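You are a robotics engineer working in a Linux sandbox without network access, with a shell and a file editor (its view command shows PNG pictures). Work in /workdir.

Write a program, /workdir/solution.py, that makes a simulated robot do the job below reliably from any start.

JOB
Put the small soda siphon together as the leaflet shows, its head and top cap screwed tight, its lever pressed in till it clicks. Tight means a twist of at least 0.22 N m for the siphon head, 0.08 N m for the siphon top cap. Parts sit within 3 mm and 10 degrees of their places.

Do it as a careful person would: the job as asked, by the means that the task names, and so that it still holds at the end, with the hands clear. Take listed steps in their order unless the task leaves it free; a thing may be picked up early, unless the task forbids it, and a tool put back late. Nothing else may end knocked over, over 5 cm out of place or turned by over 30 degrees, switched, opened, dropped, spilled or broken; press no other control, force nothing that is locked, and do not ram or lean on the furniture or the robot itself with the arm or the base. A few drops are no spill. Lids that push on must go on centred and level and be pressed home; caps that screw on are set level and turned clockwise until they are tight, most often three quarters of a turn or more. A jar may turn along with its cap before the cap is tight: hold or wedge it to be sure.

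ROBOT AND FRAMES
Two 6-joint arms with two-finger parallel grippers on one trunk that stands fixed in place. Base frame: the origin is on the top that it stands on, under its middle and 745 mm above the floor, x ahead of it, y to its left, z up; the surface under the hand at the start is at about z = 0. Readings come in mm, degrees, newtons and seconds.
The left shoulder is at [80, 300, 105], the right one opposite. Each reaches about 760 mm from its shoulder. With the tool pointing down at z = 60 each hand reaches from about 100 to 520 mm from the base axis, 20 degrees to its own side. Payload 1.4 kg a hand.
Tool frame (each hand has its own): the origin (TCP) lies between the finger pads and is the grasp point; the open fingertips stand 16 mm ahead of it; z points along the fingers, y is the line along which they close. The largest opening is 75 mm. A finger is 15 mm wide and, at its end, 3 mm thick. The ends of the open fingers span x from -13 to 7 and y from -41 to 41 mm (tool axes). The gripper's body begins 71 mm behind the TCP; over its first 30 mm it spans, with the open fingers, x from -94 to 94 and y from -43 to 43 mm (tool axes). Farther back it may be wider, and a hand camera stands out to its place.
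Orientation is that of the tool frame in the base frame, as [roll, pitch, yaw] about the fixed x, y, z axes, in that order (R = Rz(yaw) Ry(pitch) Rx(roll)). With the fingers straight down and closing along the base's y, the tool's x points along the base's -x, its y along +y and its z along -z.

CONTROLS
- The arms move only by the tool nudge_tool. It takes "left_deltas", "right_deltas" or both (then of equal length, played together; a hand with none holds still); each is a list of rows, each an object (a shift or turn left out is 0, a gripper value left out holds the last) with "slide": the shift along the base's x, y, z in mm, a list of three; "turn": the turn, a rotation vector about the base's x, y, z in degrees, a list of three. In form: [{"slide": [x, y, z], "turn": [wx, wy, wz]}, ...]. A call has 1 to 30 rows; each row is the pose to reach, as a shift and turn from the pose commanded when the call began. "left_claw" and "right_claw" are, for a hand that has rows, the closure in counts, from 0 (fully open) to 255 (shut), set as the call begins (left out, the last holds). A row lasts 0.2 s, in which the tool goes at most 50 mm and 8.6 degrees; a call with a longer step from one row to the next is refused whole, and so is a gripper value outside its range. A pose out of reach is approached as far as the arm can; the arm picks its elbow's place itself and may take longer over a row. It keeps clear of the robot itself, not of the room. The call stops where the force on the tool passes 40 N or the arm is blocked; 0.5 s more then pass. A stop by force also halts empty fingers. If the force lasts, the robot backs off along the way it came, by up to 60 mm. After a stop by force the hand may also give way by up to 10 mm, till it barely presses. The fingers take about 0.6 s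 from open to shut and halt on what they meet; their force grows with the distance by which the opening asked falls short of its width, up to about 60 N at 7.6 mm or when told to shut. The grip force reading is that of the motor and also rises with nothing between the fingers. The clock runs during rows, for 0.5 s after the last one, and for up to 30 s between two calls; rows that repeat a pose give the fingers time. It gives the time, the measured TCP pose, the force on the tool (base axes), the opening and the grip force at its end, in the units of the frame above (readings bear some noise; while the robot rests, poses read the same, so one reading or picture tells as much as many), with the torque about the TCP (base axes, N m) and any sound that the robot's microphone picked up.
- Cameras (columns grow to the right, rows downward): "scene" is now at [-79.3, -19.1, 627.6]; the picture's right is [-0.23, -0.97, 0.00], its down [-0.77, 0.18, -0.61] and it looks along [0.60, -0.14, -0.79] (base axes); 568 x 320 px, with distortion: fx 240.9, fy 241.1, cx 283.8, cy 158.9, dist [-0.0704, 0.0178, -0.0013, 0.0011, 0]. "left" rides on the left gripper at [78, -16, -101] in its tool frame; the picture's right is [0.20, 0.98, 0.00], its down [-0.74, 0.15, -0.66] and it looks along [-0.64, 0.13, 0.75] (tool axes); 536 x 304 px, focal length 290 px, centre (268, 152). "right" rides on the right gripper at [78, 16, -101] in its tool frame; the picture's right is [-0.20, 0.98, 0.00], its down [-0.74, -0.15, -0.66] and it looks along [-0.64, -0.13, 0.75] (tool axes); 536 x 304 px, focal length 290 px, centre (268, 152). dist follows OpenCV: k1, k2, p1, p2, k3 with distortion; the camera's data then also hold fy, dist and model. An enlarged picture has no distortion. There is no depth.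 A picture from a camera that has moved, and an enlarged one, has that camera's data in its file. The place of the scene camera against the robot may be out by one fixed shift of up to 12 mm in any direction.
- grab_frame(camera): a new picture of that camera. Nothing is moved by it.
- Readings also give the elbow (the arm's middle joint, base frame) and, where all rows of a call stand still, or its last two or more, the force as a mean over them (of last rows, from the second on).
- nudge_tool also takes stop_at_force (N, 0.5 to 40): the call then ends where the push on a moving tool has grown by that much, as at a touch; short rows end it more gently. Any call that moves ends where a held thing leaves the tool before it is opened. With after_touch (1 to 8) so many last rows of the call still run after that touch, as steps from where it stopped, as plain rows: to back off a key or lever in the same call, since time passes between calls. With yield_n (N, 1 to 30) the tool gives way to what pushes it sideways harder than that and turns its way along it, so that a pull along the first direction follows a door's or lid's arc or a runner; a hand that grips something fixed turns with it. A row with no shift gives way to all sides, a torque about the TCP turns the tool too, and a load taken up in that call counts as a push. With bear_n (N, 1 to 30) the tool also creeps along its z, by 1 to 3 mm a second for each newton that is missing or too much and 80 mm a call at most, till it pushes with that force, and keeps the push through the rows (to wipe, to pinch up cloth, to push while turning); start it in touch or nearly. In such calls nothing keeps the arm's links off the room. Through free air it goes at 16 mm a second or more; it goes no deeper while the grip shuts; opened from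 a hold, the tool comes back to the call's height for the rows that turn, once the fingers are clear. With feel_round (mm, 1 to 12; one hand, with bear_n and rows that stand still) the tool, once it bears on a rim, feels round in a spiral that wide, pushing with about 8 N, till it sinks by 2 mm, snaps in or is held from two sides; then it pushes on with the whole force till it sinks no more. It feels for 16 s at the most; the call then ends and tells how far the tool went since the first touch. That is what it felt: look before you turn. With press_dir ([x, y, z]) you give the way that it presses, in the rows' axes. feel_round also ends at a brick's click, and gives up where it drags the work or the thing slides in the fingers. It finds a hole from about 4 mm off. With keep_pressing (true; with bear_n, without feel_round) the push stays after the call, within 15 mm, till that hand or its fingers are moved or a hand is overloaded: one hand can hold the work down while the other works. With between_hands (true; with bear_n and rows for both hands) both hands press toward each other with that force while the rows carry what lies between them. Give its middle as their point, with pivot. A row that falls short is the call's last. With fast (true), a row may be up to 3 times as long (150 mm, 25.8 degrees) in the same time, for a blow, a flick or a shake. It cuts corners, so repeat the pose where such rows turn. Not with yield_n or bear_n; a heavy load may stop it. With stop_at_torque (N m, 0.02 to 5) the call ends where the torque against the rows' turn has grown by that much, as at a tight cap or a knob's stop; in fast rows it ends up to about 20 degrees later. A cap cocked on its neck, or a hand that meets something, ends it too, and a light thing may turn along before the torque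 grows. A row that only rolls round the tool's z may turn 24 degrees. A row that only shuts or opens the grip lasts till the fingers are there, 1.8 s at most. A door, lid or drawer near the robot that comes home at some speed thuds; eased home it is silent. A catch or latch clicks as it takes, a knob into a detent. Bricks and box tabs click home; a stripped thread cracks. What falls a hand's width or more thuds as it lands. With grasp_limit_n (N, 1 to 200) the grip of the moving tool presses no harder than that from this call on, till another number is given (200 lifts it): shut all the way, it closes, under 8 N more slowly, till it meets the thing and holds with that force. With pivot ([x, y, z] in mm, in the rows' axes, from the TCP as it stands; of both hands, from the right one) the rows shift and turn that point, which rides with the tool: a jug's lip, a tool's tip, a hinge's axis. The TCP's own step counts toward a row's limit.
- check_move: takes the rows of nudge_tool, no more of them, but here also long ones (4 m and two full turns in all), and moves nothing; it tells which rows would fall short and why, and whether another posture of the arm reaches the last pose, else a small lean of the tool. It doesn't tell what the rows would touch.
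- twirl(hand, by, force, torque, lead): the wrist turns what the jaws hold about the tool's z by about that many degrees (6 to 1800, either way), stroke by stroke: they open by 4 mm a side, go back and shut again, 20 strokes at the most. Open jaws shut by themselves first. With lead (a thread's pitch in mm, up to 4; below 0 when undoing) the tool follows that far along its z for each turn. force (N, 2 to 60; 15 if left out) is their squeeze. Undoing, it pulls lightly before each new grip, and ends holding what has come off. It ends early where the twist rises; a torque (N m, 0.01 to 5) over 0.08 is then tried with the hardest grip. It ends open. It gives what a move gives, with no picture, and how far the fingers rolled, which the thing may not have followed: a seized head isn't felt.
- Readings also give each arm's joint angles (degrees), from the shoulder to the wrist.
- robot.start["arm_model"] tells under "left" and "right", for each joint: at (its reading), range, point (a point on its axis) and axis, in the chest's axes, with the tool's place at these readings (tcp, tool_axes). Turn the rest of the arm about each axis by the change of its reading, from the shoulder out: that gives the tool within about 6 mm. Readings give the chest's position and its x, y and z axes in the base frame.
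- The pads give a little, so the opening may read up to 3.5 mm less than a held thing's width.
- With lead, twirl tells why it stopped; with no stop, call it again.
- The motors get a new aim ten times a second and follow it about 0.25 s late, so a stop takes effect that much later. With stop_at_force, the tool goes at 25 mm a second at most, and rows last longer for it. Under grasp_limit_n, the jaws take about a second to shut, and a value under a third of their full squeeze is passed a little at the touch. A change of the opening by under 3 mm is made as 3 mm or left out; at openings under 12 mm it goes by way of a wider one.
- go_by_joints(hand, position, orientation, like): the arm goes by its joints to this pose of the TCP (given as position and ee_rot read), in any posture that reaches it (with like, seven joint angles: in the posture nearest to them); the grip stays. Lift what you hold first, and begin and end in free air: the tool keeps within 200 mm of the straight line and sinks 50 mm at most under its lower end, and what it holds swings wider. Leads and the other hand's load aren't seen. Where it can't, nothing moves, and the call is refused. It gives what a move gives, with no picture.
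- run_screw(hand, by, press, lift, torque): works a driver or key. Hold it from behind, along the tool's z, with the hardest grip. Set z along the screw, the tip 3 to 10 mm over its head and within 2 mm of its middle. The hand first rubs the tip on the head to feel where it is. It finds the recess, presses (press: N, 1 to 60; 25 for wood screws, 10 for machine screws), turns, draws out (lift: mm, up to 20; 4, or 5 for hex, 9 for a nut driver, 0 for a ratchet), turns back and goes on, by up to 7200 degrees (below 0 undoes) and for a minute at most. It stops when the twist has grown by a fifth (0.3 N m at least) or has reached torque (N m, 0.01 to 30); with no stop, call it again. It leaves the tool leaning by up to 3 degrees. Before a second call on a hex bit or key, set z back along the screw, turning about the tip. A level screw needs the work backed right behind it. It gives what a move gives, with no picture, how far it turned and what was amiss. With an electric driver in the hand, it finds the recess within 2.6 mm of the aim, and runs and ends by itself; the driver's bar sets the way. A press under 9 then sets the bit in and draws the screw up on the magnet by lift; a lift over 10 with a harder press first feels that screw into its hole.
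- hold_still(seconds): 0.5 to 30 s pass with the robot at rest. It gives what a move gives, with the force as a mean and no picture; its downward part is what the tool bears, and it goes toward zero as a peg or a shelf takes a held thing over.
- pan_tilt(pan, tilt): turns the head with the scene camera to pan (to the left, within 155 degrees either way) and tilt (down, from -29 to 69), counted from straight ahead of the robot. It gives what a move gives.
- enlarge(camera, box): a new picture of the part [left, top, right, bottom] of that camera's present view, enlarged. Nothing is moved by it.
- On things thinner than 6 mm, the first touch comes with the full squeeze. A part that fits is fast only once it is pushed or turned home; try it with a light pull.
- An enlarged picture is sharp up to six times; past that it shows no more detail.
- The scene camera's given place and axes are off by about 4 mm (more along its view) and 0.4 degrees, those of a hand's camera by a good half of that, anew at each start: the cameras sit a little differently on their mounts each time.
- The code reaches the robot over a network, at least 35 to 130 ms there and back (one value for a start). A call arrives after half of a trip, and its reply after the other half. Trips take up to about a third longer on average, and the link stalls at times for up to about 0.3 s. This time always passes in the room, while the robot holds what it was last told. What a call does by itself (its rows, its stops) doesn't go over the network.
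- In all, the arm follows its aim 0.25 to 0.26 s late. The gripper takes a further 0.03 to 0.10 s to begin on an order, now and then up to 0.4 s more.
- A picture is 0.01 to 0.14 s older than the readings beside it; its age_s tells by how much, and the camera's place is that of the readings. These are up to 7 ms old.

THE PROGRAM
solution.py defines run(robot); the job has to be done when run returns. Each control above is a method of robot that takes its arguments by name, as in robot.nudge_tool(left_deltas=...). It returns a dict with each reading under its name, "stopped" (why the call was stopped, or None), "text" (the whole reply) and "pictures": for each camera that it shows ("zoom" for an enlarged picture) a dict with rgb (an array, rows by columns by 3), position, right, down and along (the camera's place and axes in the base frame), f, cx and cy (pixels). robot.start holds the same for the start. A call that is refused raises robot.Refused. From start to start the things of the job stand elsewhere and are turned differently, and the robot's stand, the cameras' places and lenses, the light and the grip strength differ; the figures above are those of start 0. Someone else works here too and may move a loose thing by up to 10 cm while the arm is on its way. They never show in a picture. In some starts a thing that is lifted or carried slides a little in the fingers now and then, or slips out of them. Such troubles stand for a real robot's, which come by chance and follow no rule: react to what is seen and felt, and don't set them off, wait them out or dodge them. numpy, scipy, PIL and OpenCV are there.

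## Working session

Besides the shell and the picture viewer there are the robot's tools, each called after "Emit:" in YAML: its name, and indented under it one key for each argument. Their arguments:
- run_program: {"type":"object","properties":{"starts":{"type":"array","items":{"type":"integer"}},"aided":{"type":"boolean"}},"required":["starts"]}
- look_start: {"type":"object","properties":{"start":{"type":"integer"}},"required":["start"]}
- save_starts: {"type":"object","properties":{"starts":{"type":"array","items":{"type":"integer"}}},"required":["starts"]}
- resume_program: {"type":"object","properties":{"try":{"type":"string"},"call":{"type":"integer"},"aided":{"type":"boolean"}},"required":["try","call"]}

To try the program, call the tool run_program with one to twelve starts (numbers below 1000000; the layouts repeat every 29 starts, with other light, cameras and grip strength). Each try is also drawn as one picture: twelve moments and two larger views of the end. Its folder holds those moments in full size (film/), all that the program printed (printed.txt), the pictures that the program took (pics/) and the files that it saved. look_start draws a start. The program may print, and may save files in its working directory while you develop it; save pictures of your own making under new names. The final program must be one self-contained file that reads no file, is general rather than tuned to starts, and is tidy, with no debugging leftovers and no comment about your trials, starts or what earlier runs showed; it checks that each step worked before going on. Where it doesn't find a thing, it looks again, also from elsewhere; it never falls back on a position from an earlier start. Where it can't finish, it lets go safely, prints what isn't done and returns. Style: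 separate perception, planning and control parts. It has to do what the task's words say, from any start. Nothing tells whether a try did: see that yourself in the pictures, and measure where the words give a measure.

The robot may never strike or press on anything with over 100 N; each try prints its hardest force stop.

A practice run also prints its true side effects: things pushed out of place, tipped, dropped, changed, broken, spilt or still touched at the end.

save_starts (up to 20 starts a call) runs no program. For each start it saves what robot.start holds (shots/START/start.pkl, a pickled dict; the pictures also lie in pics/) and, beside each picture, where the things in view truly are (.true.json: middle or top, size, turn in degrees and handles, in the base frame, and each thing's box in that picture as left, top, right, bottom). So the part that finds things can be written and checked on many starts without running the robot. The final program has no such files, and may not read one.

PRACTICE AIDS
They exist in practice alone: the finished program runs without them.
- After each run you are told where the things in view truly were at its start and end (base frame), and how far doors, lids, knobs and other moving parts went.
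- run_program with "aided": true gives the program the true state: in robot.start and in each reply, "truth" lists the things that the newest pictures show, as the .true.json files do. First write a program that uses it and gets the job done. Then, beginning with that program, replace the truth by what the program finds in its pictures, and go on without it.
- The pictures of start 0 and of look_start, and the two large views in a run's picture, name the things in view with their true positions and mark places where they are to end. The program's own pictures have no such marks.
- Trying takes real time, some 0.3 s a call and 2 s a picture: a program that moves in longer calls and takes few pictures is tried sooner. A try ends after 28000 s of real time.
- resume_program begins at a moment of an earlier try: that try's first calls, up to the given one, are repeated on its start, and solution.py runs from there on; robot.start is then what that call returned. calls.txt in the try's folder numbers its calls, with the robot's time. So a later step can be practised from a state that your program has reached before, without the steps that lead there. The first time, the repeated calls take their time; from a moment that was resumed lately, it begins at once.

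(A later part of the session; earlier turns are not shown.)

```bash
cd /workdir && cat src/a_geom.py src/b_shapes.py src/c_parts.py
```

```text
import collections
import contextlib
import copy
import functools
import itertools
import math

import cv2
import numpy as np
from scipy import ndimage
from scipy.spatial.transform import Rotation

# =====================================================================================
# Geometry: poses are 4 x 4 matrices, lengths are millimetres, angles are degrees
# =====================================================================================

SIDES = ('left', 'right')
EX, EY, EZ = np.eye(3)


def other(side):
    return 'right' if side == 'left' else 'left'


def unit(v):
    v = np.asarray(v, float)
    return v / max(np.linalg.norm(v), 1e-12)


def norm(v):
    return float(np.linalg.norm(v))


def wrap(angle):
    return (angle + 180.0) % 360.0 - 180.0


def cross(a, b):
    return np.array([a[1] * b[2] - a[2] * b[1], a[2] * b[0] - a[0] * b[2], a[0] * b[1] - a[1] * b[0]])


def rot(vector):
    """The rotation matrix of a rotation vector."""
    return cv2.Rodrigues(np.radians(np.asarray(vector, float)))[0]


def rotvec(matrix):
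    return Rotation.from_matrix(matrix[:3, :3]).as_rotvec(degrees=True)


def rot_x(angle):
    c, s = math.cos(math.radians(angle)), math.sin(math.radians(angle))
    return np.array([[1, 0, 0], [0, c, -s], [0, s, c]])


def rot_y(angle):
    c, s = math.cos(math.radians(angle)), math.sin(math.radians(angle))
    return np.array([[c, 0, s], [0, 1, 0], [-s, 0, c]])


def rot_z(angle):
    c, s = math.cos(math.radians(angle)), math.sin(math.radians(angle))
    return np.array([[c, -s, 0], [s, c, 0], [0, 0, 1]])


def pose(position=(0, 0, 0), rotation=None):
    T = np.eye(4)
    T[:3, 3] = position
    if rotation is not None:
        T[:3, :3] = rotation
    return T


def inv(T):
    return pose(-T[:3, :3].T @ T[:3, 3], T[:3, :3].T)


def apply(T, points):
    return np.asarray(points, float) @ T[:3, :3].T + T[:3, 3]


def shifted(T, by):
    return pose(T[:3, 3] + by, T[:3, :3])


def turned(T, rotation, about):
    """T turned by a rotation matrix about a point."""
    return pose(about + rotation @ (T[:3, 3] - about), rotation @ T[:3, :3])


def angle_between(a, b):
    return math.degrees(math.atan2(norm(cross(a, b)), float(np.dot(a, b))))


def align(a, b):
    """The smallest rotation that takes direction a to direction b."""
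    axis = cross(unit(a), unit(b))
    if norm(axis) < 1e-9:
        if np.dot(a, b) > 0:
            return np.eye(3)
        axis = cross(a, EX if abs(unit(a)[0]) < 0.9 else EY)
    return rot(unit(axis) * angle_between(a, b))


def heading(v):
    return math.degrees(math.atan2(v[1], v[0]))


def direction(angle):
    return np.array([math.cos(math.radians(angle)), math.sin(math.radians(angle)), 0.0])


def gap(A, B):
    """Distance and angle between two poses."""
    cosine = (np.trace(A[:3, :3].T @ B[:3, :3]) - 1) / 2
    return norm(A[:3, 3] - B[:3, 3]), math.degrees(math.acos(min(1.0, max(-1.0, cosine))))


def blend(A, B, t):
    turn = rotvec(B[:3, :3] @ A[:3, :3].T)
    return pose(A[:3, 3] + t * (B[:3, 3] - A[:3, 3]), rot(turn * t) @ A[:3, :3])


def hand_rotation(yaw, lean):
    """Fingers that close level and lean from straight down toward the heading yaw."""
    return rot_z(yaw) @ rot_y(180.0 - lean)


# =====================================================================================
# Kinematics: joints are (swing, shoulder, elbow, wrist pitch, wrist yaw, roll)
# =====================================================================================

ARM_BASE = {'left': np.array([60.0, 300.0, 105.0]), 'right': np.array([60.0, -300.0, 105.0])}
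SHOULDER_OUT, UPPER_ARM, WRIST_LINK = 20.0, 264.0, 74.0
FOREARM, FOREARM_BEND = math.hypot(60, 245), math.degrees(math.atan2(60, 245))
WRIST_TO_TCP = np.array([44.0, 0.0, 166.3])
JOINT_LOW = np.array([-148.0, -88.0, 2.0, -88.0, -88.0, -118.0])
JOINT_HIGH = np.array([148.0, 118.0, 175.0, 88.0, 88.0, 118.0])
JOINT_SPRING = np.radians([80.0, 80.0, 80.0, 10.0, 10.0, 10.0])
JOINT_FRICTION = np.array([0.3, 0.45, 0.45, 0.05, 0.04, 0.04])


def joint_frames(side, q):
    """Frames at the shoulder, the elbow, the wrist's pitch joint, the wrist's middle and the TCP."""
    swing = rot_z(q[0])
    shoulder = pose(ARM_BASE[side] + swing[:, 0] * SHOULDER_OUT, swing @ rot_y(q[1]))
    elbow = pose(apply(shoulder, (0, 0, UPPER_ARM)), swing @ rot_y(q[1] + q[2]))
    pitch = pose(apply(elbow, (-60, 0, 245)), swing @ rot_y(q[1] + q[2] + q[3]))
    wrist = pose(apply(pitch, (0, 0, WRIST_LINK)), pitch[:3, :3] @ rot_x(q[4]))
    tool = wrist[:3, :3] @ rot_z(q[5])
    return shoulder, elbow, pitch, wrist, pose(wrist[:3, 3] + tool @ WRIST_TO_TCP, tool)


def forward(side, q):
    return joint_frames(side, q)[-1]


def inverse(side, T):
    """The joint angles that reach a TCP pose, whatever their limits; None where the arm is too short."""
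    w = T[:3, 3] - T[:3, :3] @ WRIST_TO_TCP - ARM_BASE[side]
    swing = heading(w)
    R = rot_z(-swing) @ T[:3, :3]
    yaw = math.degrees(math.asin(max(-1.0, min(1.0, -R[1, 2]))))
    pitch = math.degrees(math.atan2(R[0, 2], R[2, 2]))
    pitch += 360.0 if pitch < -60 else 0.0
    roll = math.degrees(math.atan2(R[1, 0], R[1, 1]))
    out = math.hypot(w[0], w[1]) - SHOULDER_OUT - WRIST_LINK * math.sin(math.radians(pitch))
    up = w[2] - WRIST_LINK * math.cos(math.radians(pitch))
    cosine = (out * out + up * up - UPPER_ARM ** 2 - FOREARM ** 2) / (2 * UPPER_ARM * FOREARM)
    if abs(cosine) > 1:
        return None
    bend = math.acos(cosine)
    shoulder = math.degrees(math.atan2(out, up) - math.atan2(FOREARM * math.sin(bend), UPPER_ARM + FOREARM * cosine))
    elbow = math.degrees(bend) + FOREARM_BEND
    return np.array([swing, shoulder, elbow, pitch - shoulder - elbow, yaw, roll])


def levers(side, q, point):
    """Each joint's torque (N m) for a unit force (N) at a point of the tool's frame and for a unit torque, along x, y and z."""
    shoulder, elbow, pitch, wrist, tool = joint_frames(side, q)
    axes = np.array([EZ, shoulder[:3, 1], elbow[:3, 1], pitch[:3, 1], wrist[:3, 0], wrist[:3, 2]])
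    centres = np.array([ARM_BASE[side]] + [F[:3, 3] for F in (shoulder, elbow, pitch, wrist, wrist)])
    return np.c_[np.cross(axes, apply(tool, point) - centres) / 1000, axes]


def joint_margin(q):
    """How far the nearest joint is from its limit, or the elbow from a straight arm."""
    if q is None:
        return -180.0
    return float(min(np.min(q - JOINT_LOW), np.min(JOINT_HIGH - q), q[2] - FOREARM_BEND - 12.0))


def overreach(side, q):
    """How far the TCP is beyond the range within which the joints carry the arm with ease."""
    return max(0.0, norm((forward(side, q)[:3, 3] - ARM_BASE[side])[:2]) - 560)


def read_joints(side, reply):
    j = reply[side + '_joint angles']
    s = -1.0 if side == 'left' else 1.0
    return np.array([s * j[0], j[1], j[3], j[4], s * (j[5] - 90.0), s * j[6]])


def read_pose(side, reply):
    return pose(reply[side + '_position'], Rotation.from_euler('xyz', reply[side + '_ee_rot'], degrees=True).as_matrix())


# =====================================================================================
# Shapes: solids that know their inside and the edges that they show to an eye
# =====================================================================================

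def _spaced(length, step):
    n = max(2, int(length / step))
    return (np.arange(n) + 0.5) / n


def _segment(a, b, step, weight=1.0):
    t = _spaced(norm(b - a), step)
    return a + t[:, None] * (b - a), np.tile(unit(b - a), (len(t), 1)), np.full(len(t), weight)


def _ring(r, z, step, weight=1.0):
    a = 2 * np.pi * _spaced(2 * np.pi * r, step)
    c, s = np.cos(a), np.sin(a)
    return np.c_[r * c, r * s, np.full(len(a), z)], np.c_[-s, c, 0 * a], np.full(len(a), weight)


def _limbs(r0, z0, r1, z1, eye, step, weight=1.0):
    """The two outlines of a cone's piece that stands on the z axis."""
    slope = (r1 - r0) / (z1 - z0)
    cosine = (r0 + slope * (eye[2] - z0)) / max(math.hypot(eye[0], eye[1]), 1e-6)
    if abs(cosine) >= 1:
        return []
    sides = [direction(heading(eye) + sign * math.degrees(math.acos(cosine))) for sign in (-1, 1)]
    return [_segment(r0 * d + z0 * EZ, r1 * d + z1 * EZ, step, weight) for d in sides]


class Lathe:
    """A solid of revolution. Its profile is a list of (radius, height, weight of the ring's edge there)."""

    CELL = 0.1

    def __init__(self, profile, frame=None, outline=1.0):
        self.profile = np.array(profile, float)
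        self.frame = np.eye(4) if frame is None else frame
        self.outline = outline
        self.low = self.profile[:, 1].min() - 1
        cells = (self.profile[:, :2] - (0, self.low)) / self.CELL
        self.raster = np.zeros((int(cells[:, 1].max()) + 10, int(cells[:, 0].max()) + 10), np.uint8)
        cv2.fillPoly(self.raster, [np.round(cells * 16).astype(np.int32)], 1, shift=4)
        self.raster = cv2.erode(self.raster, np.ones((3, 3), np.uint8))

    def inside(self, points):
        p = apply(inv(self.frame), points)
        col = np.minimum((np.hypot(p[..., 0], p[..., 1]) / self.CELL + 0.5).astype(int), self.raster.shape[1] - 1)
        row = np.clip(((p[..., 2] - self.low) / self.CELL + 0.5).astype(int), 0, self.raster.shape[0] - 1)
        return self.raster[row, col] > 0

    def edges(self, eye, step):
        eye = apply(inv(self.frame), eye)
        found = [_ring(r, z, step, w) for r, z, w in self.profile if w > 0]
        for (r0, z0, _), (r1, z1, _) in zip(self.profile[:-1], self.profile[1:]):
            if z1 - z0 > 0.9 and self.outline:
                found += _limbs(r0, z0, r1, z1, eye, step, self.outline)
        return [(apply(self.frame, p), t @ self.frame[:3, :3].T, w) for p, t, w in found]


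def rod(a, b, radius, end=0.0):
    a, b = np.array(a, float), np.array(b, float)
    length = norm(b - a)
    return Lathe([(0, 0, 0), (radius, 0, 0), (radius, length, end), (0, length, 0)], pose(a, align(EZ, b - a)))


class Coil:
    """A wire wound about the z axis. Its course is a list of (turns, height)."""

    def __init__(self, radius, wire, course):
        self.radius, self.wire, self.course = radius, wire, np.array(course, float)

    def _centre(self, turns):
        angle = 2 * np.pi * turns
        return np.stack([self.radius * np.cos(angle), self.radius * np.sin(angle), np.interp(turns, *self.course.T)], -1)

    def inside(self, points):
        turns = (np.arctan2(points[..., 1], points[..., 0]) / (2 * np.pi) % 1)[..., None] + np.arange(math.ceil(self.course[-1, 0]))
        up = np.abs(np.interp(turns, *self.course.T, right=1e3) - points[..., 2:]).min(-1)
        return np.hypot(up, np.hypot(points[..., 0], points[..., 1]) - self.radius) < self.wire - 0.1

    def edges(self, eye, step):
        turns = _spaced(2 * np.pi * self.radius * self.course[-1, 0], step) * self.course[-1, 0]
        centres = self._centre(turns)
        tangents = (self._centre(turns + 1e-4) - centres) / (2e-4 * np.pi * self.radius)
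        out = np.cross(tangents, eye - centres)
        out *= self.wire / np.linalg.norm(out, axis=1)[:, None]
        return [(centres + sign * out, tangents, np.ones(len(turns))) for sign in (-1, 1)]


class Block:
    """A convex solid between two end faces with the same number of corners."""

    def __init__(self, first, second, weight=1.0):
        self.first, self.second, self.weight = np.array(first, float), np.array(second, float), weight
        middle = np.vstack([self.first, self.second]).mean(0)
        n = len(self.first)
        faces = [self.first, self.second]
        faces += [np.array([self.first[i], self.first[(i + 1) % n], self.second[(i + 1) % n], self.second[i]]) for i in range(n)]
        self.planes = []
        for face in faces:
            normal = unit(cross(face[2] - face[0], face[-1] - face[1]))
            normal *= np.sign(normal @ (face.mean(0) - middle))
            self.planes.append(np.append(normal, -normal @ face.mean(0)))
        self.planes = np.array(self.planes)

    def inside(self, points, skin=0.15):
        return (points @ self.planes[:, :3].T + self.planes[:, 3]).max(-1) < -skin

    def edges(self, eye, step):
        if not self.weight:
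            return []
        pairs = list(zip(self.first, self.second))
        for face in (self.first, self.second):
            pairs += list(zip(face, np.roll(face, 1, 0)))
        return [_segment(a, b, step, self.weight) for a, b in pairs]


def box(x0, x1, y0, y1, z0, z1, weight=1.0):
    return Block(*[[(x, y0, z0), (x, y1, z0), (x, y1, z1), (x, y0, z1)] for x in (x0, x1)], weight)


class Shape:
    """Solids joined together, less a cut, with further straight edges."""

    RAY = np.cumsum(np.r_[0.5, 0.3 * 1.055 ** np.arange(56)])

    def __init__(self, solids, middle, cut=None, lines=()):
        self.solids, self.middle, self.cut = solids, np.array(middle, float), cut
        self.lines = np.array(lines, float)

    def inside(self, points):
        hit = np.any([s.inside(points) for s in self.solids], 0)
        return hit & ~self.cut.inside(points, -0.1) if self.cut else hit

    def around(self, middle):
        """The same shape, to be fitted about another point."""
        twin = copy.copy(self)
        twin.middle = np.array(middle, float)
        return twin

    def hides(self, points, eye):
        ray = eye - points
        ray /= np.linalg.norm(ray, axis=1)[:, None]
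        return self.inside(points[:, None] + self.RAY[None, :, None] * ray[:, None]).any(1)

    def edges(self, eye, step):
        """Points, tangents and weights of the edges that the eye sees."""
        found = [e for s in self.solids for e in s.edges(eye, step)] + [_segment(a, b, step) for a, b in self.lines]
        points, tangents, weights = (np.concatenate(c) for c in zip(*found))
        keep = ~self.hides(points, eye)
        if self.cut:
            keep &= ~self.cut.inside(points)
        return points[keep], tangents[keep], weights[keep]


class Group(Shape):
    """Shapes fixed to each other, each with its pose. Those that are mere covers hide edges, but have none."""

    def __init__(self, members, covers, middle):
        self.members, self.covers, self.middle = members, members + covers, np.array(middle, float)

    def inside(self, points):
        return np.any([shape.inside(apply(inv(T), points)) for shape, T in self.covers], 0)

    def edges(self, eye, step):
        found = []
        for shape, T in self.members:
            points, tangents, weights = shape.edges(apply(inv(T), eye), step)
            points, keep = apply(T, points), np.ones(len(points), bool)
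            for cover, where in self.covers:
                if cover is not shape and keep.any():
                    keep[keep] = ~cover.hides(apply(inv(where), points[keep]), apply(inv(where), eye))
            found.append((points[keep], tangents[keep] @ T[:3, :3].T, weights[keep]))
        return tuple(np.concatenate(c) for c in zip(*found))


class Squashed(Shape):
    """A soft shape, pressed together along its y to a share of its width."""

    def __init__(self, shape, share):
        self.shape, self.scale, self.middle = shape, np.array([1, share, 1]), shape.middle

    def inside(self, points):
        return self.shape.inside(points / self.scale)

    def edges(self, eye, step):
        points, tangents, weights = self.shape.edges(eye / self.scale, step)
        return points * self.scale, tangents * self.scale, weights


# =====================================================================================
# The parts. Each has its origin at its foot and z upward, as it sits in the siphon
# =====================================================================================

def _spout(*body):
    """The parts of the head that are not round: the spout and, opposite it, the slot for the lever."""
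    spout = [rod((14, 0, 24.8), (44, 0, 28.6), 4.0), rod((44, 0, 28.6), (55.5, 0, 13.5), 4.0, 1.0)]
    lines = [[(-12.6, -3.3, 46), (-12.6, 3.3, 46)]]
    for y in (-3.3, 3.3):
        lines += [[(-12.6, y, 46), (-12.6, y, 59)], [(-12.6, y, 59), (-8, y, 59)]]
    return Shape(list(body) + spout, (0, 0, 35), box(-20, -4, -3.3, 3.3, 46, 70) if body else None, lines)


def _lever():
    ring = Lathe([(3.1, 0, 0), (7, 0, 1), (7, 5, 1), (3.7, 5, 0.5), (3.1, 4.4, 1)])
    ends = [[(x, -6.7, 0.1), (x, 6.7, 0.1), (x, 6.7, top), (x, -6.7, top)] for x, top in ((20.7, 9.1), (58.8, 13.4))]
    return Shape([ring, box(6, 21, -2.45, 2.45, 0, 5), Block(*ends, 0.6)], (22, 0, 4))


_HUB = Lathe([(0, 25, 0), (15.3, 25, 0), (15.3, 1.2, 1), (16.3, 0, 0.6), (20, 0, 1), (20, 30, 1), (13, 33, 0.7),
              (13, 59, 1), (8.7, 59, 0.8), (8, 58, 0.4), (8, 34, 0), (0, 34, 0)])
SHAPES = {
    'bottle': Shape([Lathe([(0, 0, 0), (31, 0, 0.3), (33, 3, 0), (33, 121, 0), (28.8, 137, 0), (14.1, 156.6, 0), (14.1, 172, 0),
                            (14.9, 172, 1), (14.9, 183.5, 0.7), (14.3, 185, 0.5), (9.3, 185, 0.4), (9, 160, 0), (0, 160, 0)])],
                    (0, 0, 178)),
    'seal': Shape([Lathe([(4.5, 0, 0), (8.5, 0, 1), (8.5, 6, 0), (14, 6, 1), (14, 11, 1), (5.6, 11, 0.7), (4.5, 10, 1)])], (0, 0, 8)),
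    'tube': Shape([Lathe([(0, 0, 0), (2.8, 0, 1), (4, 4, 0), (4, 165, 0), (10.8, 165, 1), (10.8, 168, 1), (6, 168, 0.5), (6, 175, 0.5),
                          (5, 176, 0.5), (0, 176, 0)])], (0, 0, 168)),
    'head': _spout(_HUB),
    'hub': Shape([_HUB], (0, 0, 35)),
    'spout': _spout(),
    'plunger': Shape([Lathe([(0, 0, 0), (6.8, 0, 1), (6.8, 3, 0), (7, 3, 1), (7, 12.2, 1), (2.55, 12.2, 0.5), (2.55, 37.1, 0.5),
                             (1.7, 38, 0.5), (0, 38, 0)])], (0, 0, 15)),
    'lever': _lever(),
    'spring': Shape([Coil(5.3, 0.75, [(0, 0.75), (0.75, 1.05), (5.2, 13.95), (5.95, 14.25)])], (0, 0, 7.5)),
    'spring hull': Shape([Lathe([(0, 0, 0), (6, 0, 0), (6, 15, 0), (0, 15, 0)])], (0, 0, 7.5)),
    'cap': Shape([Lathe([(0, 0, 0), (17, 0, 1), (17, 23.2, 1), (12, 25.7, 0), (6, 27.4, 0), (0, 28, 0)])], (0, 0, 14)),
    'stand': Shape([Lathe([(0, 0, 0), (40, 0, 1), (40, 10, 0.5), (38, 12, 0.5), (21, 12, 0.5), (21, 50, 1), (5, 50, 0.5)])], (0, 0, 25)),
}


def finger_shape(opening, edges=False):
    """Both fingers in the tool's frame: as a cover for what lies behind them, or with the edges that their camera sees."""
    solids, lines = [], []
    for s in (-1, 1):
        def at(x, out, z):
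            return x, s * (opening / 2 + out), z

        def section(back, z, inner, outer):
            return [at(back, inner, z), at(6.3, inner, z), at(6.3, outer, z), at(back, outer, z)]
        if edges:
            outer = [at(5.85, 2.75, 14.3), at(5.85, 7.5, -12.2), at(5.9, 25.1, -54.3), at(5.9, 25.1, -62.2)]
            lines += list(zip(outer, outer[1:]))
            if opening > 40:
                lines += [(at(5.85, -0.4, 14.3), at(-7.7, 0, 14.3)), (at(-7.7, 0, 14.3), at(-42, 1.65, -25.7))]
        else:
            middle = section(-31, -12, 0.5, 8.2)
            solids += [Block(section(-7.7, 15, -0.4, 3.2), middle, 0), Block(middle, section(-75, -62, 2.5, 29), 0)]
    return Shape(solids or [box(0, 1, 0, 1, -200, -199, 0)], (0, 0, -5), lines=lines)


def _stack(radius, low, high, step=None):
    heights = np.linspace(low, high, max(2, int((high - low) / (step or 0.8 * radius)) + 2))
    return [(0, 0, z, radius) for z in heights]


def _wreath(radius, size, z, count=8):
    return [(*(radius - size) * direction(360 * k / count)[:2], z, size) for k in range(count)]


def _rest(height, tilt=0.0, roll=0.0):
    return pose((0, 0, height), rot_y(tilt) @ rot_z(roll))


class Body:
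    """How a thing looks and lies: the balls that cover it, its tint against the table, its area in view and its resting poses.
    The first of these are the usual ones; from the awkward last ones it cannot be picked up for fitting."""

    def __init__(self, name, balls, tint, area, rests, centre, usual=1, awkward=0):
        self.name, self.shape, self.balls = name, SHAPES[name], np.array(balls, float)
        self.tint, self.area, self.rests, self.centre = np.array(tint), area, rests, np.array(centre, float)
        self.usual, self.unusual = rests[:usual], rests[usual:]
        self.handy = self.unusual if name == 'tube' else rests[:len(rests) - awkward]
        self.round = name not in ('head', 'lever')
        self.radius = float(np.max(np.linalg.norm(self.balls[:, :3] - self.centre, axis=1) + self.balls[:, 3]))


BODIES = {body.name: body for body in [
    Body('bottle', _stack(34, 30, 118, 15) + _wreath(34, 12, 11) + [(0, 0, 140, 22)] + _stack(15.5, 160, 172) + _wreath(15.5, 6, 180, 6),
         tint=(-1.0, 0.14), area=8000, rests=[_rest(0)], centre=(0, 0, 80)),
    Body('stand', _wreath(40, 7, 6, 16) + _wreath(28, 9, 6) + _wreath(21, 10, 22, 6) + _wreath(21, 10, 42, 6),
         tint=(0.42, 0.07), area=4500, rests=[_rest(0)], centre=(0, 0, 18)),
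    Body('tube', _stack(4.5, 4.5, 160, 8) + [(0, 0, 167, 11)],
         tint=(-0.17, 0), area=1500, rests=[_rest(12), _rest(3.8, 87.6)], centre=(0, 0, 100)),
    Body('head', _wreath(20.5, 9, 8) + _wreath(20.5, 9, 23) + _stack(13.5, 36, 47) + _wreath(13.5, 5, 55, 6)
         + [(26, 0, 26.5, 5), (35, 0, 27.5, 5), (44, 0, 28, 5), (49, 0, 22, 5), (55, 0, 15, 5.5)],
         tint=(-0.25, 0), area=2000, centre=(3, 0, 25), usual=4, awkward=1,
         rests=[_rest(26.5, 103.6, 69), _rest(26.5, 103.6, -69), _rest(20, 89.5, 73), _rest(20, 89.5, -73), _rest(0), _rest(59, 180)]),
    Body('cap', _wreath(17.3, 8, 7.5) + _wreath(17.3, 8, 18) + [(0, 0, 17, 11)],
         tint=(0.8, -0.44), area=1200, rests=[_rest(0), _rest(17, 90), _rest(28, 180)], centre=(0, 0, 14), awkward=1),
    Body('lever', _wreath(7.2, 3, 2.5, 5) + [(11, 0, 2.5, 3.5), (17, 0, 2.5, 3.5)] + [(x, 0, 6.5, 7.5) for x in (26, 35, 44, 54)],
         tint=(0.8, -0.44), area=750, centre=(31, 0, 6), awkward=3,
         rests=[_rest(0), _rest(6.9, 90, 90), _rest(6.9, 90, -90), _rest(6.7, 173.6, 180)]),
    Body('seal', _wreath(14, 4, 7.5) + [(0, 0, 5.5, 5.5)],
         tint=(0.77, -0.21), area=550, rests=[_rest(0), _rest(14, 90), _rest(11, 180)], centre=(0, 0, 7), awkward=2),
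    Body('plunger', [(0, 0, 6.5, 7.5)] + _stack(3, 15, 35, 5),
         tint=(0.97, 0.3), area=300, rests=[_rest(0), _rest(7, 90), _rest(9, 100)], centre=(0, 0, 13)),
    Body('spring', _wreath(7, 2.5, 2.5, 6) + _wreath(7, 2.5, 7.5, 6) + _wreath(7, 2.5, 12.5, 6),
         tint=(-0.2, 0), area=170, rests=[_rest(0), _rest(6, 90)], centre=(0, 0, 7.5)),
]}


class Part:
    """How a part is handled. Its grip point meets the tool's point depth. Heights are those of its foot on the standing
    bottle: where it sits in the end, the narrow gates that it passes on the way down, and where it is let go.
    The fingers may point so steeply against its axis, and close along a line with so much of its x, y and z."""

    def __init__(self, name, width, grip, depth, squeeze, leans=(), seat=0.0, gates=(), release=0.0, **more):
        self.name, self.body = name, BODIES[name]
        self.width, self.grip, self.depth = width, np.array(grip, float), np.array(depth, float)
        self.squeeze, self.leans, self.seat, self.gates, self.release = squeeze, leans, seat, gates, release
        self.opening = more.get('opening', min(75.0, width + 22.0))
        self.standoff, self.lift = more.get('standoff', 50.0), more.get('lift', 25.0)
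        self.steepest, self.slant = more.get('steepest', 110), more.get('slant', (1, 1, 0.05))
        self.weight, self.leeway = more.get('weight', 0.0), more.get('leeway', 2.0)
        self.pitch, self.firm = more.get('pitch', 0.0), more.get('firm', 0.0)


PARTS = {part.name: part for part in [
    Part('bottle', 66, (0, 0, 106), (-1, 0, 5), 50, (60, 68, 76), weight=3.8, standoff=70, lift=20),
    Part('seal', 28, (0, 0, 9.2), (2, 0, 12.5), 15, (26, 32, 38), seat=179, gates=(185,), release=181.5),
    Part('tube', 21.6, (0, 0, 166.5), (0, 0, 9), 30, (70, 76, 64), seat=25, gates=(190,), release=35, lift=60, leeway=12),
    Part('head', 26, (0, 0, 49), (-1, 0, 8), 58, (40, 50, 60), seat=172.5, gates=(201, 190), release=181, weight=0.7, pitch=3, firm=0.25, opening=44),
    Part('plunger', 5.1, (0, 0, 33.5), (1, 0, 10.5), 20, (36, 41, 47), seat=205, gates=(231.5,), release=209),
    Part('lever', 13.2, (30, 0, 8), (1, 0, 12), 45, (36, 41, 47), seat=218, gates=(243, 231.5), release=222, slant=(0.05, 1, 0.05)),
    Part('spring', 12, (0, 0, 12), (1.5, 0, 11.5), 12, (36, 41, 47), seat=223, gates=(243,), release=227),
    Part('cap', 34, (0, 0, 21), (-1, 0, 7), 20, (38, 44, 52), seat=224, gates=(243, 231.5), release=228.5, pitch=1.5, firm=0.19, opening=50),
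]}
SPARE_GRIPS = [
    Part('seal', 28, (0, 0, 6), (2, 0, 12.5), 15, opening=40, steepest=180),
    Part('head', 40, (0, 0, 9), (-1, 0, 8), 45, opening=58, steepest=180, weight=0.7),
    Part('plunger', 14, (0, 0, 7), (1, 0, 11), 20, opening=26),
    Part('lever', 14, (0, 0, 4), (1, 0, 13), 30, opening=25, slant=(0.3, 1, 0.15)),
    Part('lever', 12.5, (45, 0, 6), (1, 0, 12), 45, opening=26, steepest=180, slant=(0.05, 1, 1)),
    Part('spring', 12, (0, 0, 9), (1.5, 0, 11.5), 12, opening=23),
    Part('cap', 34, (0, 0, 10), (-1, 0, 9), 20, opening=46, steepest=180),
]
COVERED = {'head': ('seal', 'tube'), 'cap': ('plunger', 'spring')}
WITH_PLAY = {'lever': 'lever', 'spring': 'spring hull'}
ORDER = ('seal', 'tube', 'head', 'plunger', 'lever', 'spring', 'cap')
```

```bash
cd /workdir && cat src/f_scene.py src/f_survey.py
```

```text
# =====================================================================================
# Perception: what is known of the table and the things on it
# =====================================================================================

def disc(radius):
    return cv2.getStructuringElement(cv2.MORPH_ELLIPSE, (2 * radius + 1, 2 * radius + 1))


class Ground:
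    """A map of the table. What is neither bare top nor beyond an open edge counts as clutter of some height."""

    CELL, CORNER, SIZE = 5.0, np.array([-300.0, -900.0]), (290, 370)
    CLUTTER_HEIGHT = 300.0

    def __init__(self):
        cells = np.stack(np.meshgrid(*map(np.arange, self.SIZE), indexing='ij'), -1)
        self.points = np.dstack([self.CORNER + self.CELL * cells, np.zeros(self.SIZE)])
        self.ahead = (np.abs(self.points[..., 0] - 270) < 130) & (np.abs(self.points[..., 1]) < 200)
        self.bare = np.zeros(self.SIZE, bool)
        self.top, self.inset, self.room, self.walls = None, None, None, []

    def lookup(self, grid, points):
        cells = np.moveaxis((np.asarray(points)[..., :2] - self.CORNER) / self.CELL, -1, 0)
        return ndimage.map_coordinates(grid, cells.reshape(2, -1), order=1, mode='nearest').reshape(cells.shape[1:])

    def distance(self, p):
        return np.maximum(self.lookup(self.room, p), p[..., 2] - self.CLUTTER_HEIGHT)

    def _signed(self, mask):
        return self.CELL * (ndimage.distance_transform_edt(mask) - ndimage.distance_transform_edt(~mask))

    def learn(self, view):
        """Add the bare top that a wide view shows, and find the table's edges."""
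        seen = view.holds(view.project(self.points))
        warmth = view.sample(view.tints(0.8), self.points)[..., 0]
        warm = seen & (warmth > np.median(warmth[seen & self.ahead]) - 0.12)
        labels, _ = ndimage.label(cv2.morphologyEx(warm.astype(np.uint8), cv2.MORPH_OPEN, disc(3)))
        self.bare |= labels == 1 + np.argmax(np.bincount(labels[self.ahead], minlength=2)[1:])
        closed = cv2.morphologyEx(self.bare.astype(np.uint8), cv2.MORPH_CLOSE, disc(10))
        self.top = self.bare | (cv2.erode(closed, disc(5)) > 0)
        self.inset = self._signed(np.pad(self.top[1:-1, 1:-1], 1))
        free = self.top | (self.points[..., 0] < 40)
        for base in ARM_BASE.values():
            free |= np.linalg.norm(self.points[..., :2] - base[:2], axis=2) < 120
        self.walls = []
        for plane, shade in self._edges(np.where(seen, view.sample(view.tone(0.8), self.points)[..., 0], np.nan)):
            if shade < -0.22:
                self.walls.append(plane)
            else:
                free |= self.points @ plane[:3] + plane[3] < 25
        self.room = self._signed(free)

    def _edges(self, brightness):
        """The table's long straight edges as planes that face inward, each with the shade beyond it, which shows a wall."""
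        hull = cv2.approxPolyDP(cv2.convexHull(np.argwhere(self.bare).astype(np.int32)), 2.5, True)[:, 0]
        corners = np.c_[self.CORNER + self.CELL * hull, np.zeros(len(hull))]
        for a, b in zip(corners, np.roll(corners, 1, 0)):
            inward = unit(cross(EZ, b - a))
            inward *= np.sign(inward @ (corners.mean(0) - a))
            points = a + _spaced(norm(b - a), 10)[:, None] * (b - a)
            points = points[self.lookup(self.bare.astype(float), points + 20 * inward) > 0.5]
            shade = self.lookup(brightness, points - 15 * inward) - self.lookup(brightness, points - 70 * inward)
            if np.isfinite(shade).sum() >= 28:
                yield np.append(inward, -inward @ a), np.nanmedian(shade)


class Thing:
    """A thing as last seen: its pose T on the table, or in_hand in the tool's frame, and how far off that may be.
    It is dim while a find awaits a close look, suspect if it may be gone, and tumbled if it may lie any way up."""

    def __init__(self, body):
        self.body, self.name, self.shape, self.part = body, body.name, body.shape, PARTS.get(body.name)
        self.T = self.in_hand = self.landmark = self.scene_ray = None
        self.doubt, self.decoys = 0.0, []
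        self.dim = self.suspect = self.tumbled = self.oriented = False

    @property
    def standing(self):
        return self.T[2, 2] > 0.98

    @property
    def centre(self):
        return apply(self.T, self.body.centre)

    def place(self, T, doubt):
        self.T, self.doubt, self.scene_ray, self.suspect = T, doubt, None, False

    def lose(self):
        if self.dim and self.T is not None:
            self.decoys.append(self.centre)
        self.T = self.landmark = self.scene_ray = None
        self.shape, self.suspect, self.oriented, self.tumbled = self.body.shape, False, False, True


def settled(body, T):
    """T laid on the table in the nearest of the body's resting poses."""
    if body.round:
        rest = min(body.rests, key=lambda rest: abs(rest[2, 2] - T[2, 2]))
        up = rest[2, :3] if abs(rest[2, 2]) > 0.99 else rot_z(heading(T[2, :3]) - heading(rest[2, :3])) @ rest[2, :3]
    else:
        rest = max(body.rests, key=lambda rest: rest[2, :3] @ T[2, :3])
        up = rest[2, :3]
    centre = apply(T, body.centre)
    return shifted(turned(T, align(T[:3, :3] @ up, EZ), centre), EZ * (apply(rest, body.centre) - centre)[2])


class World:
    """The table, the things, and the parts that have been fitted, each with its pose on the bottle."""

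    def __init__(self):
        self.ground = Ground()
        self.things = {name: Thing(body) for name, body in BODIES.items()}
        self.bottle = self.things['bottle']
        self.fitted = {}

    def loose(self):
        return [thing for thing in self.things.values() if thing.T is not None and thing.name not in self.fitted]

    def supposing(self, name, T):
        """A copy to plan in, with one thing elsewhere."""
        twin = copy.copy(self)
        twin.things = {key: copy.copy(thing) for key, thing in self.things.items()}
        twin.bottle = twin.things['bottle']
        twin.things[name].place(T, 2.0)
        return twin

    def fit(self, thing, T):
        """Take down that a part sits on the siphon at about a pose. The bottle's own x follows the spout."""
        if thing.name == 'head':
            self.bottle.T = pose(self.bottle.T[:3, 3], rot_z(heading(T[:3, 0])))
        thing.T = thing.landmark = thing.scene_ray = None
        spin = 180 if thing.name == 'lever' else heading(T[:3, 0]) - heading(self.bottle.T[:3, 0])
        self.fitted[thing.name] = pose((0, 0, max(T[2, 3], thing.part.seat)), rot_z(spin))

    def unfit(self, thing):
        del self.fitted[thing.name]
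        thing.lose()

    def members(self):
        return {'bottle': np.eye(4), **self.fitted}

    def siphon_shape(self, without=None):
        """The siphon as it looks now, with only those edges whose places are certain."""
        hidden = [without] + [name for cover, names in COVERED.items() if cover in self.fitted for name in names]
        shown = {name: T for name, T in self.members().items() if name not in hidden}
        covers = [(SHAPES[hull], shown.pop(name)) for name, hull in WITH_PLAY.items() if name in shown]
        members = [(SHAPES['hub' if name == 'head' and not self.bottle.oriented else name], T) for name, T in shown.items()]
        top = max(T[2, 3] + BODIES[name].balls[:, 2].max() for name, T in shown.items() if name != 'plunger')
        return Group(members, covers, (0, 0, top - 3))

    def own_balls(self, thing):
        """The balls that cover a thing, in its own frame. The bottle has those of its parts, too."""
        if thing is self.bottle:
            return np.vstack([moved_balls(T, BODIES[name].balls) for name, T in self.members().items()])
        return thing.body.balls

    def balls_of(self, thing):
        return moved_balls(thing.T, self.own_balls(thing))


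# =====================================================================================
# Perception: searching the table for things
# =====================================================================================

BASE_PLATES = [(x, side * y, 0, 16) for side in (-1, 1) for x in (28, 60, 92) for y in range(210, 400, 22)]
ROBOT_BALLS = np.array(BASE_PLATES + [(0, 0, z, 52) for z in (0, 40)] + [(-z / 8, 0, z, 32) for z in range(60, 420, 30)]
                       + [(*base[:2], z, 52) for base in ARM_BASE.values() for z in (20, 60, 100)], float)


def likeness(tints, tint):
    """Which tints, taken against the table's, are of a thing's kind."""
    along, across = (tints @ axis / (tint @ tint) for axis in (tint, np.array([-tint[1], tint[0]])))
    return (along > 0.5) & (along < 2.2) & (np.abs(across) < 0.14 * along + 0.04 / norm(tint))


class Survey:
    """Finds things by their colour, and makes sure of them by their shape."""

    def __init__(self, eyes):
        self.eyes, self.world, self.ground = eyes, eyes.world, eyes.world.ground

    def against_table(self, view):
        """A view's tints, less those of the bare table round about."""
        tints, points = view.tints(0.6 if view.dist is not None else 1.0), self.ground.points[self.ground.bare]
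        points = points[view.holds(view.project(points)) & ((points - view.eye) @ view.frame[:3, 2] > 50)]
        if len(points) < 20:
            return tints * 0
        tints = tints - np.median(view.sample(tints, points[::1 + len(points) // 5000]), 0)
        bare = (np.linalg.norm(tints, axis=2) < 0.11).astype(np.float32)
        weight = cv2.blur(bare, (61, 61)) + 0.02
        return tints - cv2.blur(tints * bare[..., None], (61, 61)) / weight[..., None]

    def in_the_way(self, thing):
        """The balls of the robot and of the other things."""
        others = [self.world.balls_of(other) for other in self.world.loose() if other is not thing]
        return np.vstack([ROBOT_BALLS] + [hand.arm_balls() for hand in self.eyes.hands.values()] + others)

    def spots(self, view, thing):
        """The pixels at the middles of the patches that could be a thing, the likeliest first."""
        body, tints = thing.body, self.against_table(view)
        mask = likeness(tints, body.tint)
        if norm(body.tint) < 0.3:
            mask &= ~view.shadow(self.in_the_way(thing), 5.0)
            mask &= ~ndimage.binary_dilation(np.linalg.norm(tints, axis=2) > 0.5, iterations=2)
        else:
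            mask &= ~view.shadow(np.vstack([np.zeros((0, 4))] + [self.world.balls_of(other) for other in self.world.loose()
                                                                 if other is not thing and other.body.tint @ body.tint > 0]), 2.0)
        count, _, stats, middles = cv2.connectedComponentsWithStats(cv2.morphologyEx(mask.astype(np.uint8), cv2.MORPH_CLOSE, disc(1)))
        found = []
        for pixels, middle in zip(stats[1:, cv2.CC_STAT_AREA], middles[1:]):
            point = view.on_level(middle, min(body.centre[2], body.area / 100))
            share = pixels / view.scale(point) ** 2 / body.area
            near = min(norm((point - base)[:2]) for base in ARM_BASE.values()) < 720
            if near and pixels >= 3 and 0.2 < share < 3.5 and self.ground.lookup(self.ground.inset, point) > 4:
                found.append((abs(math.log(share)), middle))
        return [middle for _, middle in sorted(found, key=lambda spot: spot[0])[:4]]

    def examine(self, camera, thing, usual, unusual=()):
        """Fit a thing near any of some guessed poses, in an enlarged view. Its merit is that of its edges and of its colour."""
        body, reach = thing.body, 8 + thing.body.radius / 5
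        shape = self.world.siphon_shape().around(body.centre) if thing is self.world.bottle else body.shape.around(body.centre)
        balls = self.world.own_balls(thing)
        view = self.eyes.picture(camera, np.vstack([corners_of(moved_balls(T, balls)) for T in [*usual, *unusual]]), reach)
        screen = Balls(self.in_the_way(thing))
        view.covers = [(screen, np.eye(4))]
        fits = [locate([view], shape, guesses, reach, stiffness(reach, 1.5, 15, rise=1.0), tries=min(8, 2 * len(guesses)))
                for guesses in (usual, unusual) if guesses]
        fit = fits[-1] if fits[-1].score > fits[0].score + 0.06 else fits[0]
        inner = apply(fit.T, body.balls[:, :3])
        inner = inner[~screen.hides(inner, view.eye)]
        patches = cv2.dilate(likeness(self.against_table(view), body.tint).astype(np.float32), disc(math.ceil(view.scale(fit.position))))
        coloured = view.sample(patches, inner).mean() if len(inner) else 0.0
        trace(f'examine {thing.name} c{coloured:.2f}', view, [(shape, fit.T)], fit)
        trust = 0.6 if any(norm(apply(fit.T, body.centre) - decoy) < 30 for decoy in thing.decoys) else 1.0
        return fit.score * min(1.0, 0.3 + coloured) * min(1.0, fit.count / 20) * trust, fit.T

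    @staticmethod
    def guesses(view, body, pixel, rests):
        found = []
        for rest in rests:
            centre = view.on_level(pixel, apply(rest, body.centre)[2])
            for yaw in (0,) if body.round and abs(rest[2, 2]) > 0.99 else range(0, 360, 15):
                T = pose(rotation=rot_z(yaw)) @ rest
                found.append(shifted(T, centre - apply(T, body.centre)))
        return found

    def search(self, camera, view, thing):
        """Look for a thing in a view. Tells whether it was found."""
        body, stand, trials = thing.body, self.world.things['stand'], []
        kinds = [body.usual, body.unusual] if thing.tumbled else [body.usual]
        if thing.name == 'tube':
            kinds, trials = [body.unusual], [[[stand.T @ body.usual[0]]]] if stand.T is not None else []
        trials += [[self.guesses(view, body, pixel, rests) for rests in kinds] for pixel in self.spots(view, thing)]
        best, needed = (0.0, None), 0.25 if thing.name in ('tube', 'spring') else 0.3
        for guesses in trials:
            best = max(best, self.examine(camera, thing, *guesses), key=lambda result: result[0])
            if best[0] > needed + 0.25:
                break
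        if best[0] > needed:
            self.eyes.note(thing, settled(body, best[1]), camera, view)
            thing.dim = bool(body.unusual) and (thing.tumbled or best[0] < needed + 0.22)
        return best[0] > needed

    def find(self, camera, things, closely=False):
        """Search a camera's whole view for some things, and if asked its enlarged parts, too. Gives those still missing."""
        view = self.eyes.picture(camera)
        if camera == 'scene':
            self.ground.learn(view)
        things = [thing for thing in things if not self.search(camera, view, thing)]
        for x, y in itertools.product((130, 430), (0, 330, -330)) if closely else ():
            if things:
                view = self.eyes.picture(camera, [(x + 170 * a, y + 180 * b, 0) for a in (-1, 1) for b in (-1, 1)])
                things = [thing for thing in things if not self.search(camera, view, thing)]
        return things

    def vanished(self):
        """The things whose places the scene camera shows to be bare now."""
        view = self.eyes.picture('scene')
        tints, gone = self.against_table(view), []
        for thing in self.world.loose():
            points = apply(thing.T, thing.body.balls[:, :3])
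            clear = view.holds(view.project(points)) & ~Balls(self.in_the_way(thing) + (0, 0, 0, 8)).hides(points, view.eye)
            if thing.name != 'tube' and clear.mean() > 0.6:
                near = ndimage.binary_dilation(likeness(tints * 1.4, thing.body.tint) | likeness(tints, thing.body.tint), iterations=2)
                if view.sample(near.astype(np.float32), points[clear]).mean() < 0.4:
                    gone.append(thing)
        return gone

    def hiding_places(self):
        """Points of the table at which to look for a missing thing: first behind the tall things, then all over."""
        camera = self.eyes.camera('scene')
        points = [camera.on_level(camera.project(thing.centre), 0) for thing in self.world.loose() if thing.centre[2] > 50]
        points += [np.array([x, y, 0.0]) for y in (0, 220, -220, 440, -440) for x in (300, 480, 120)]
        return [point for point in points if self.ground.lookup(self.ground.inset, point) > -20]
```

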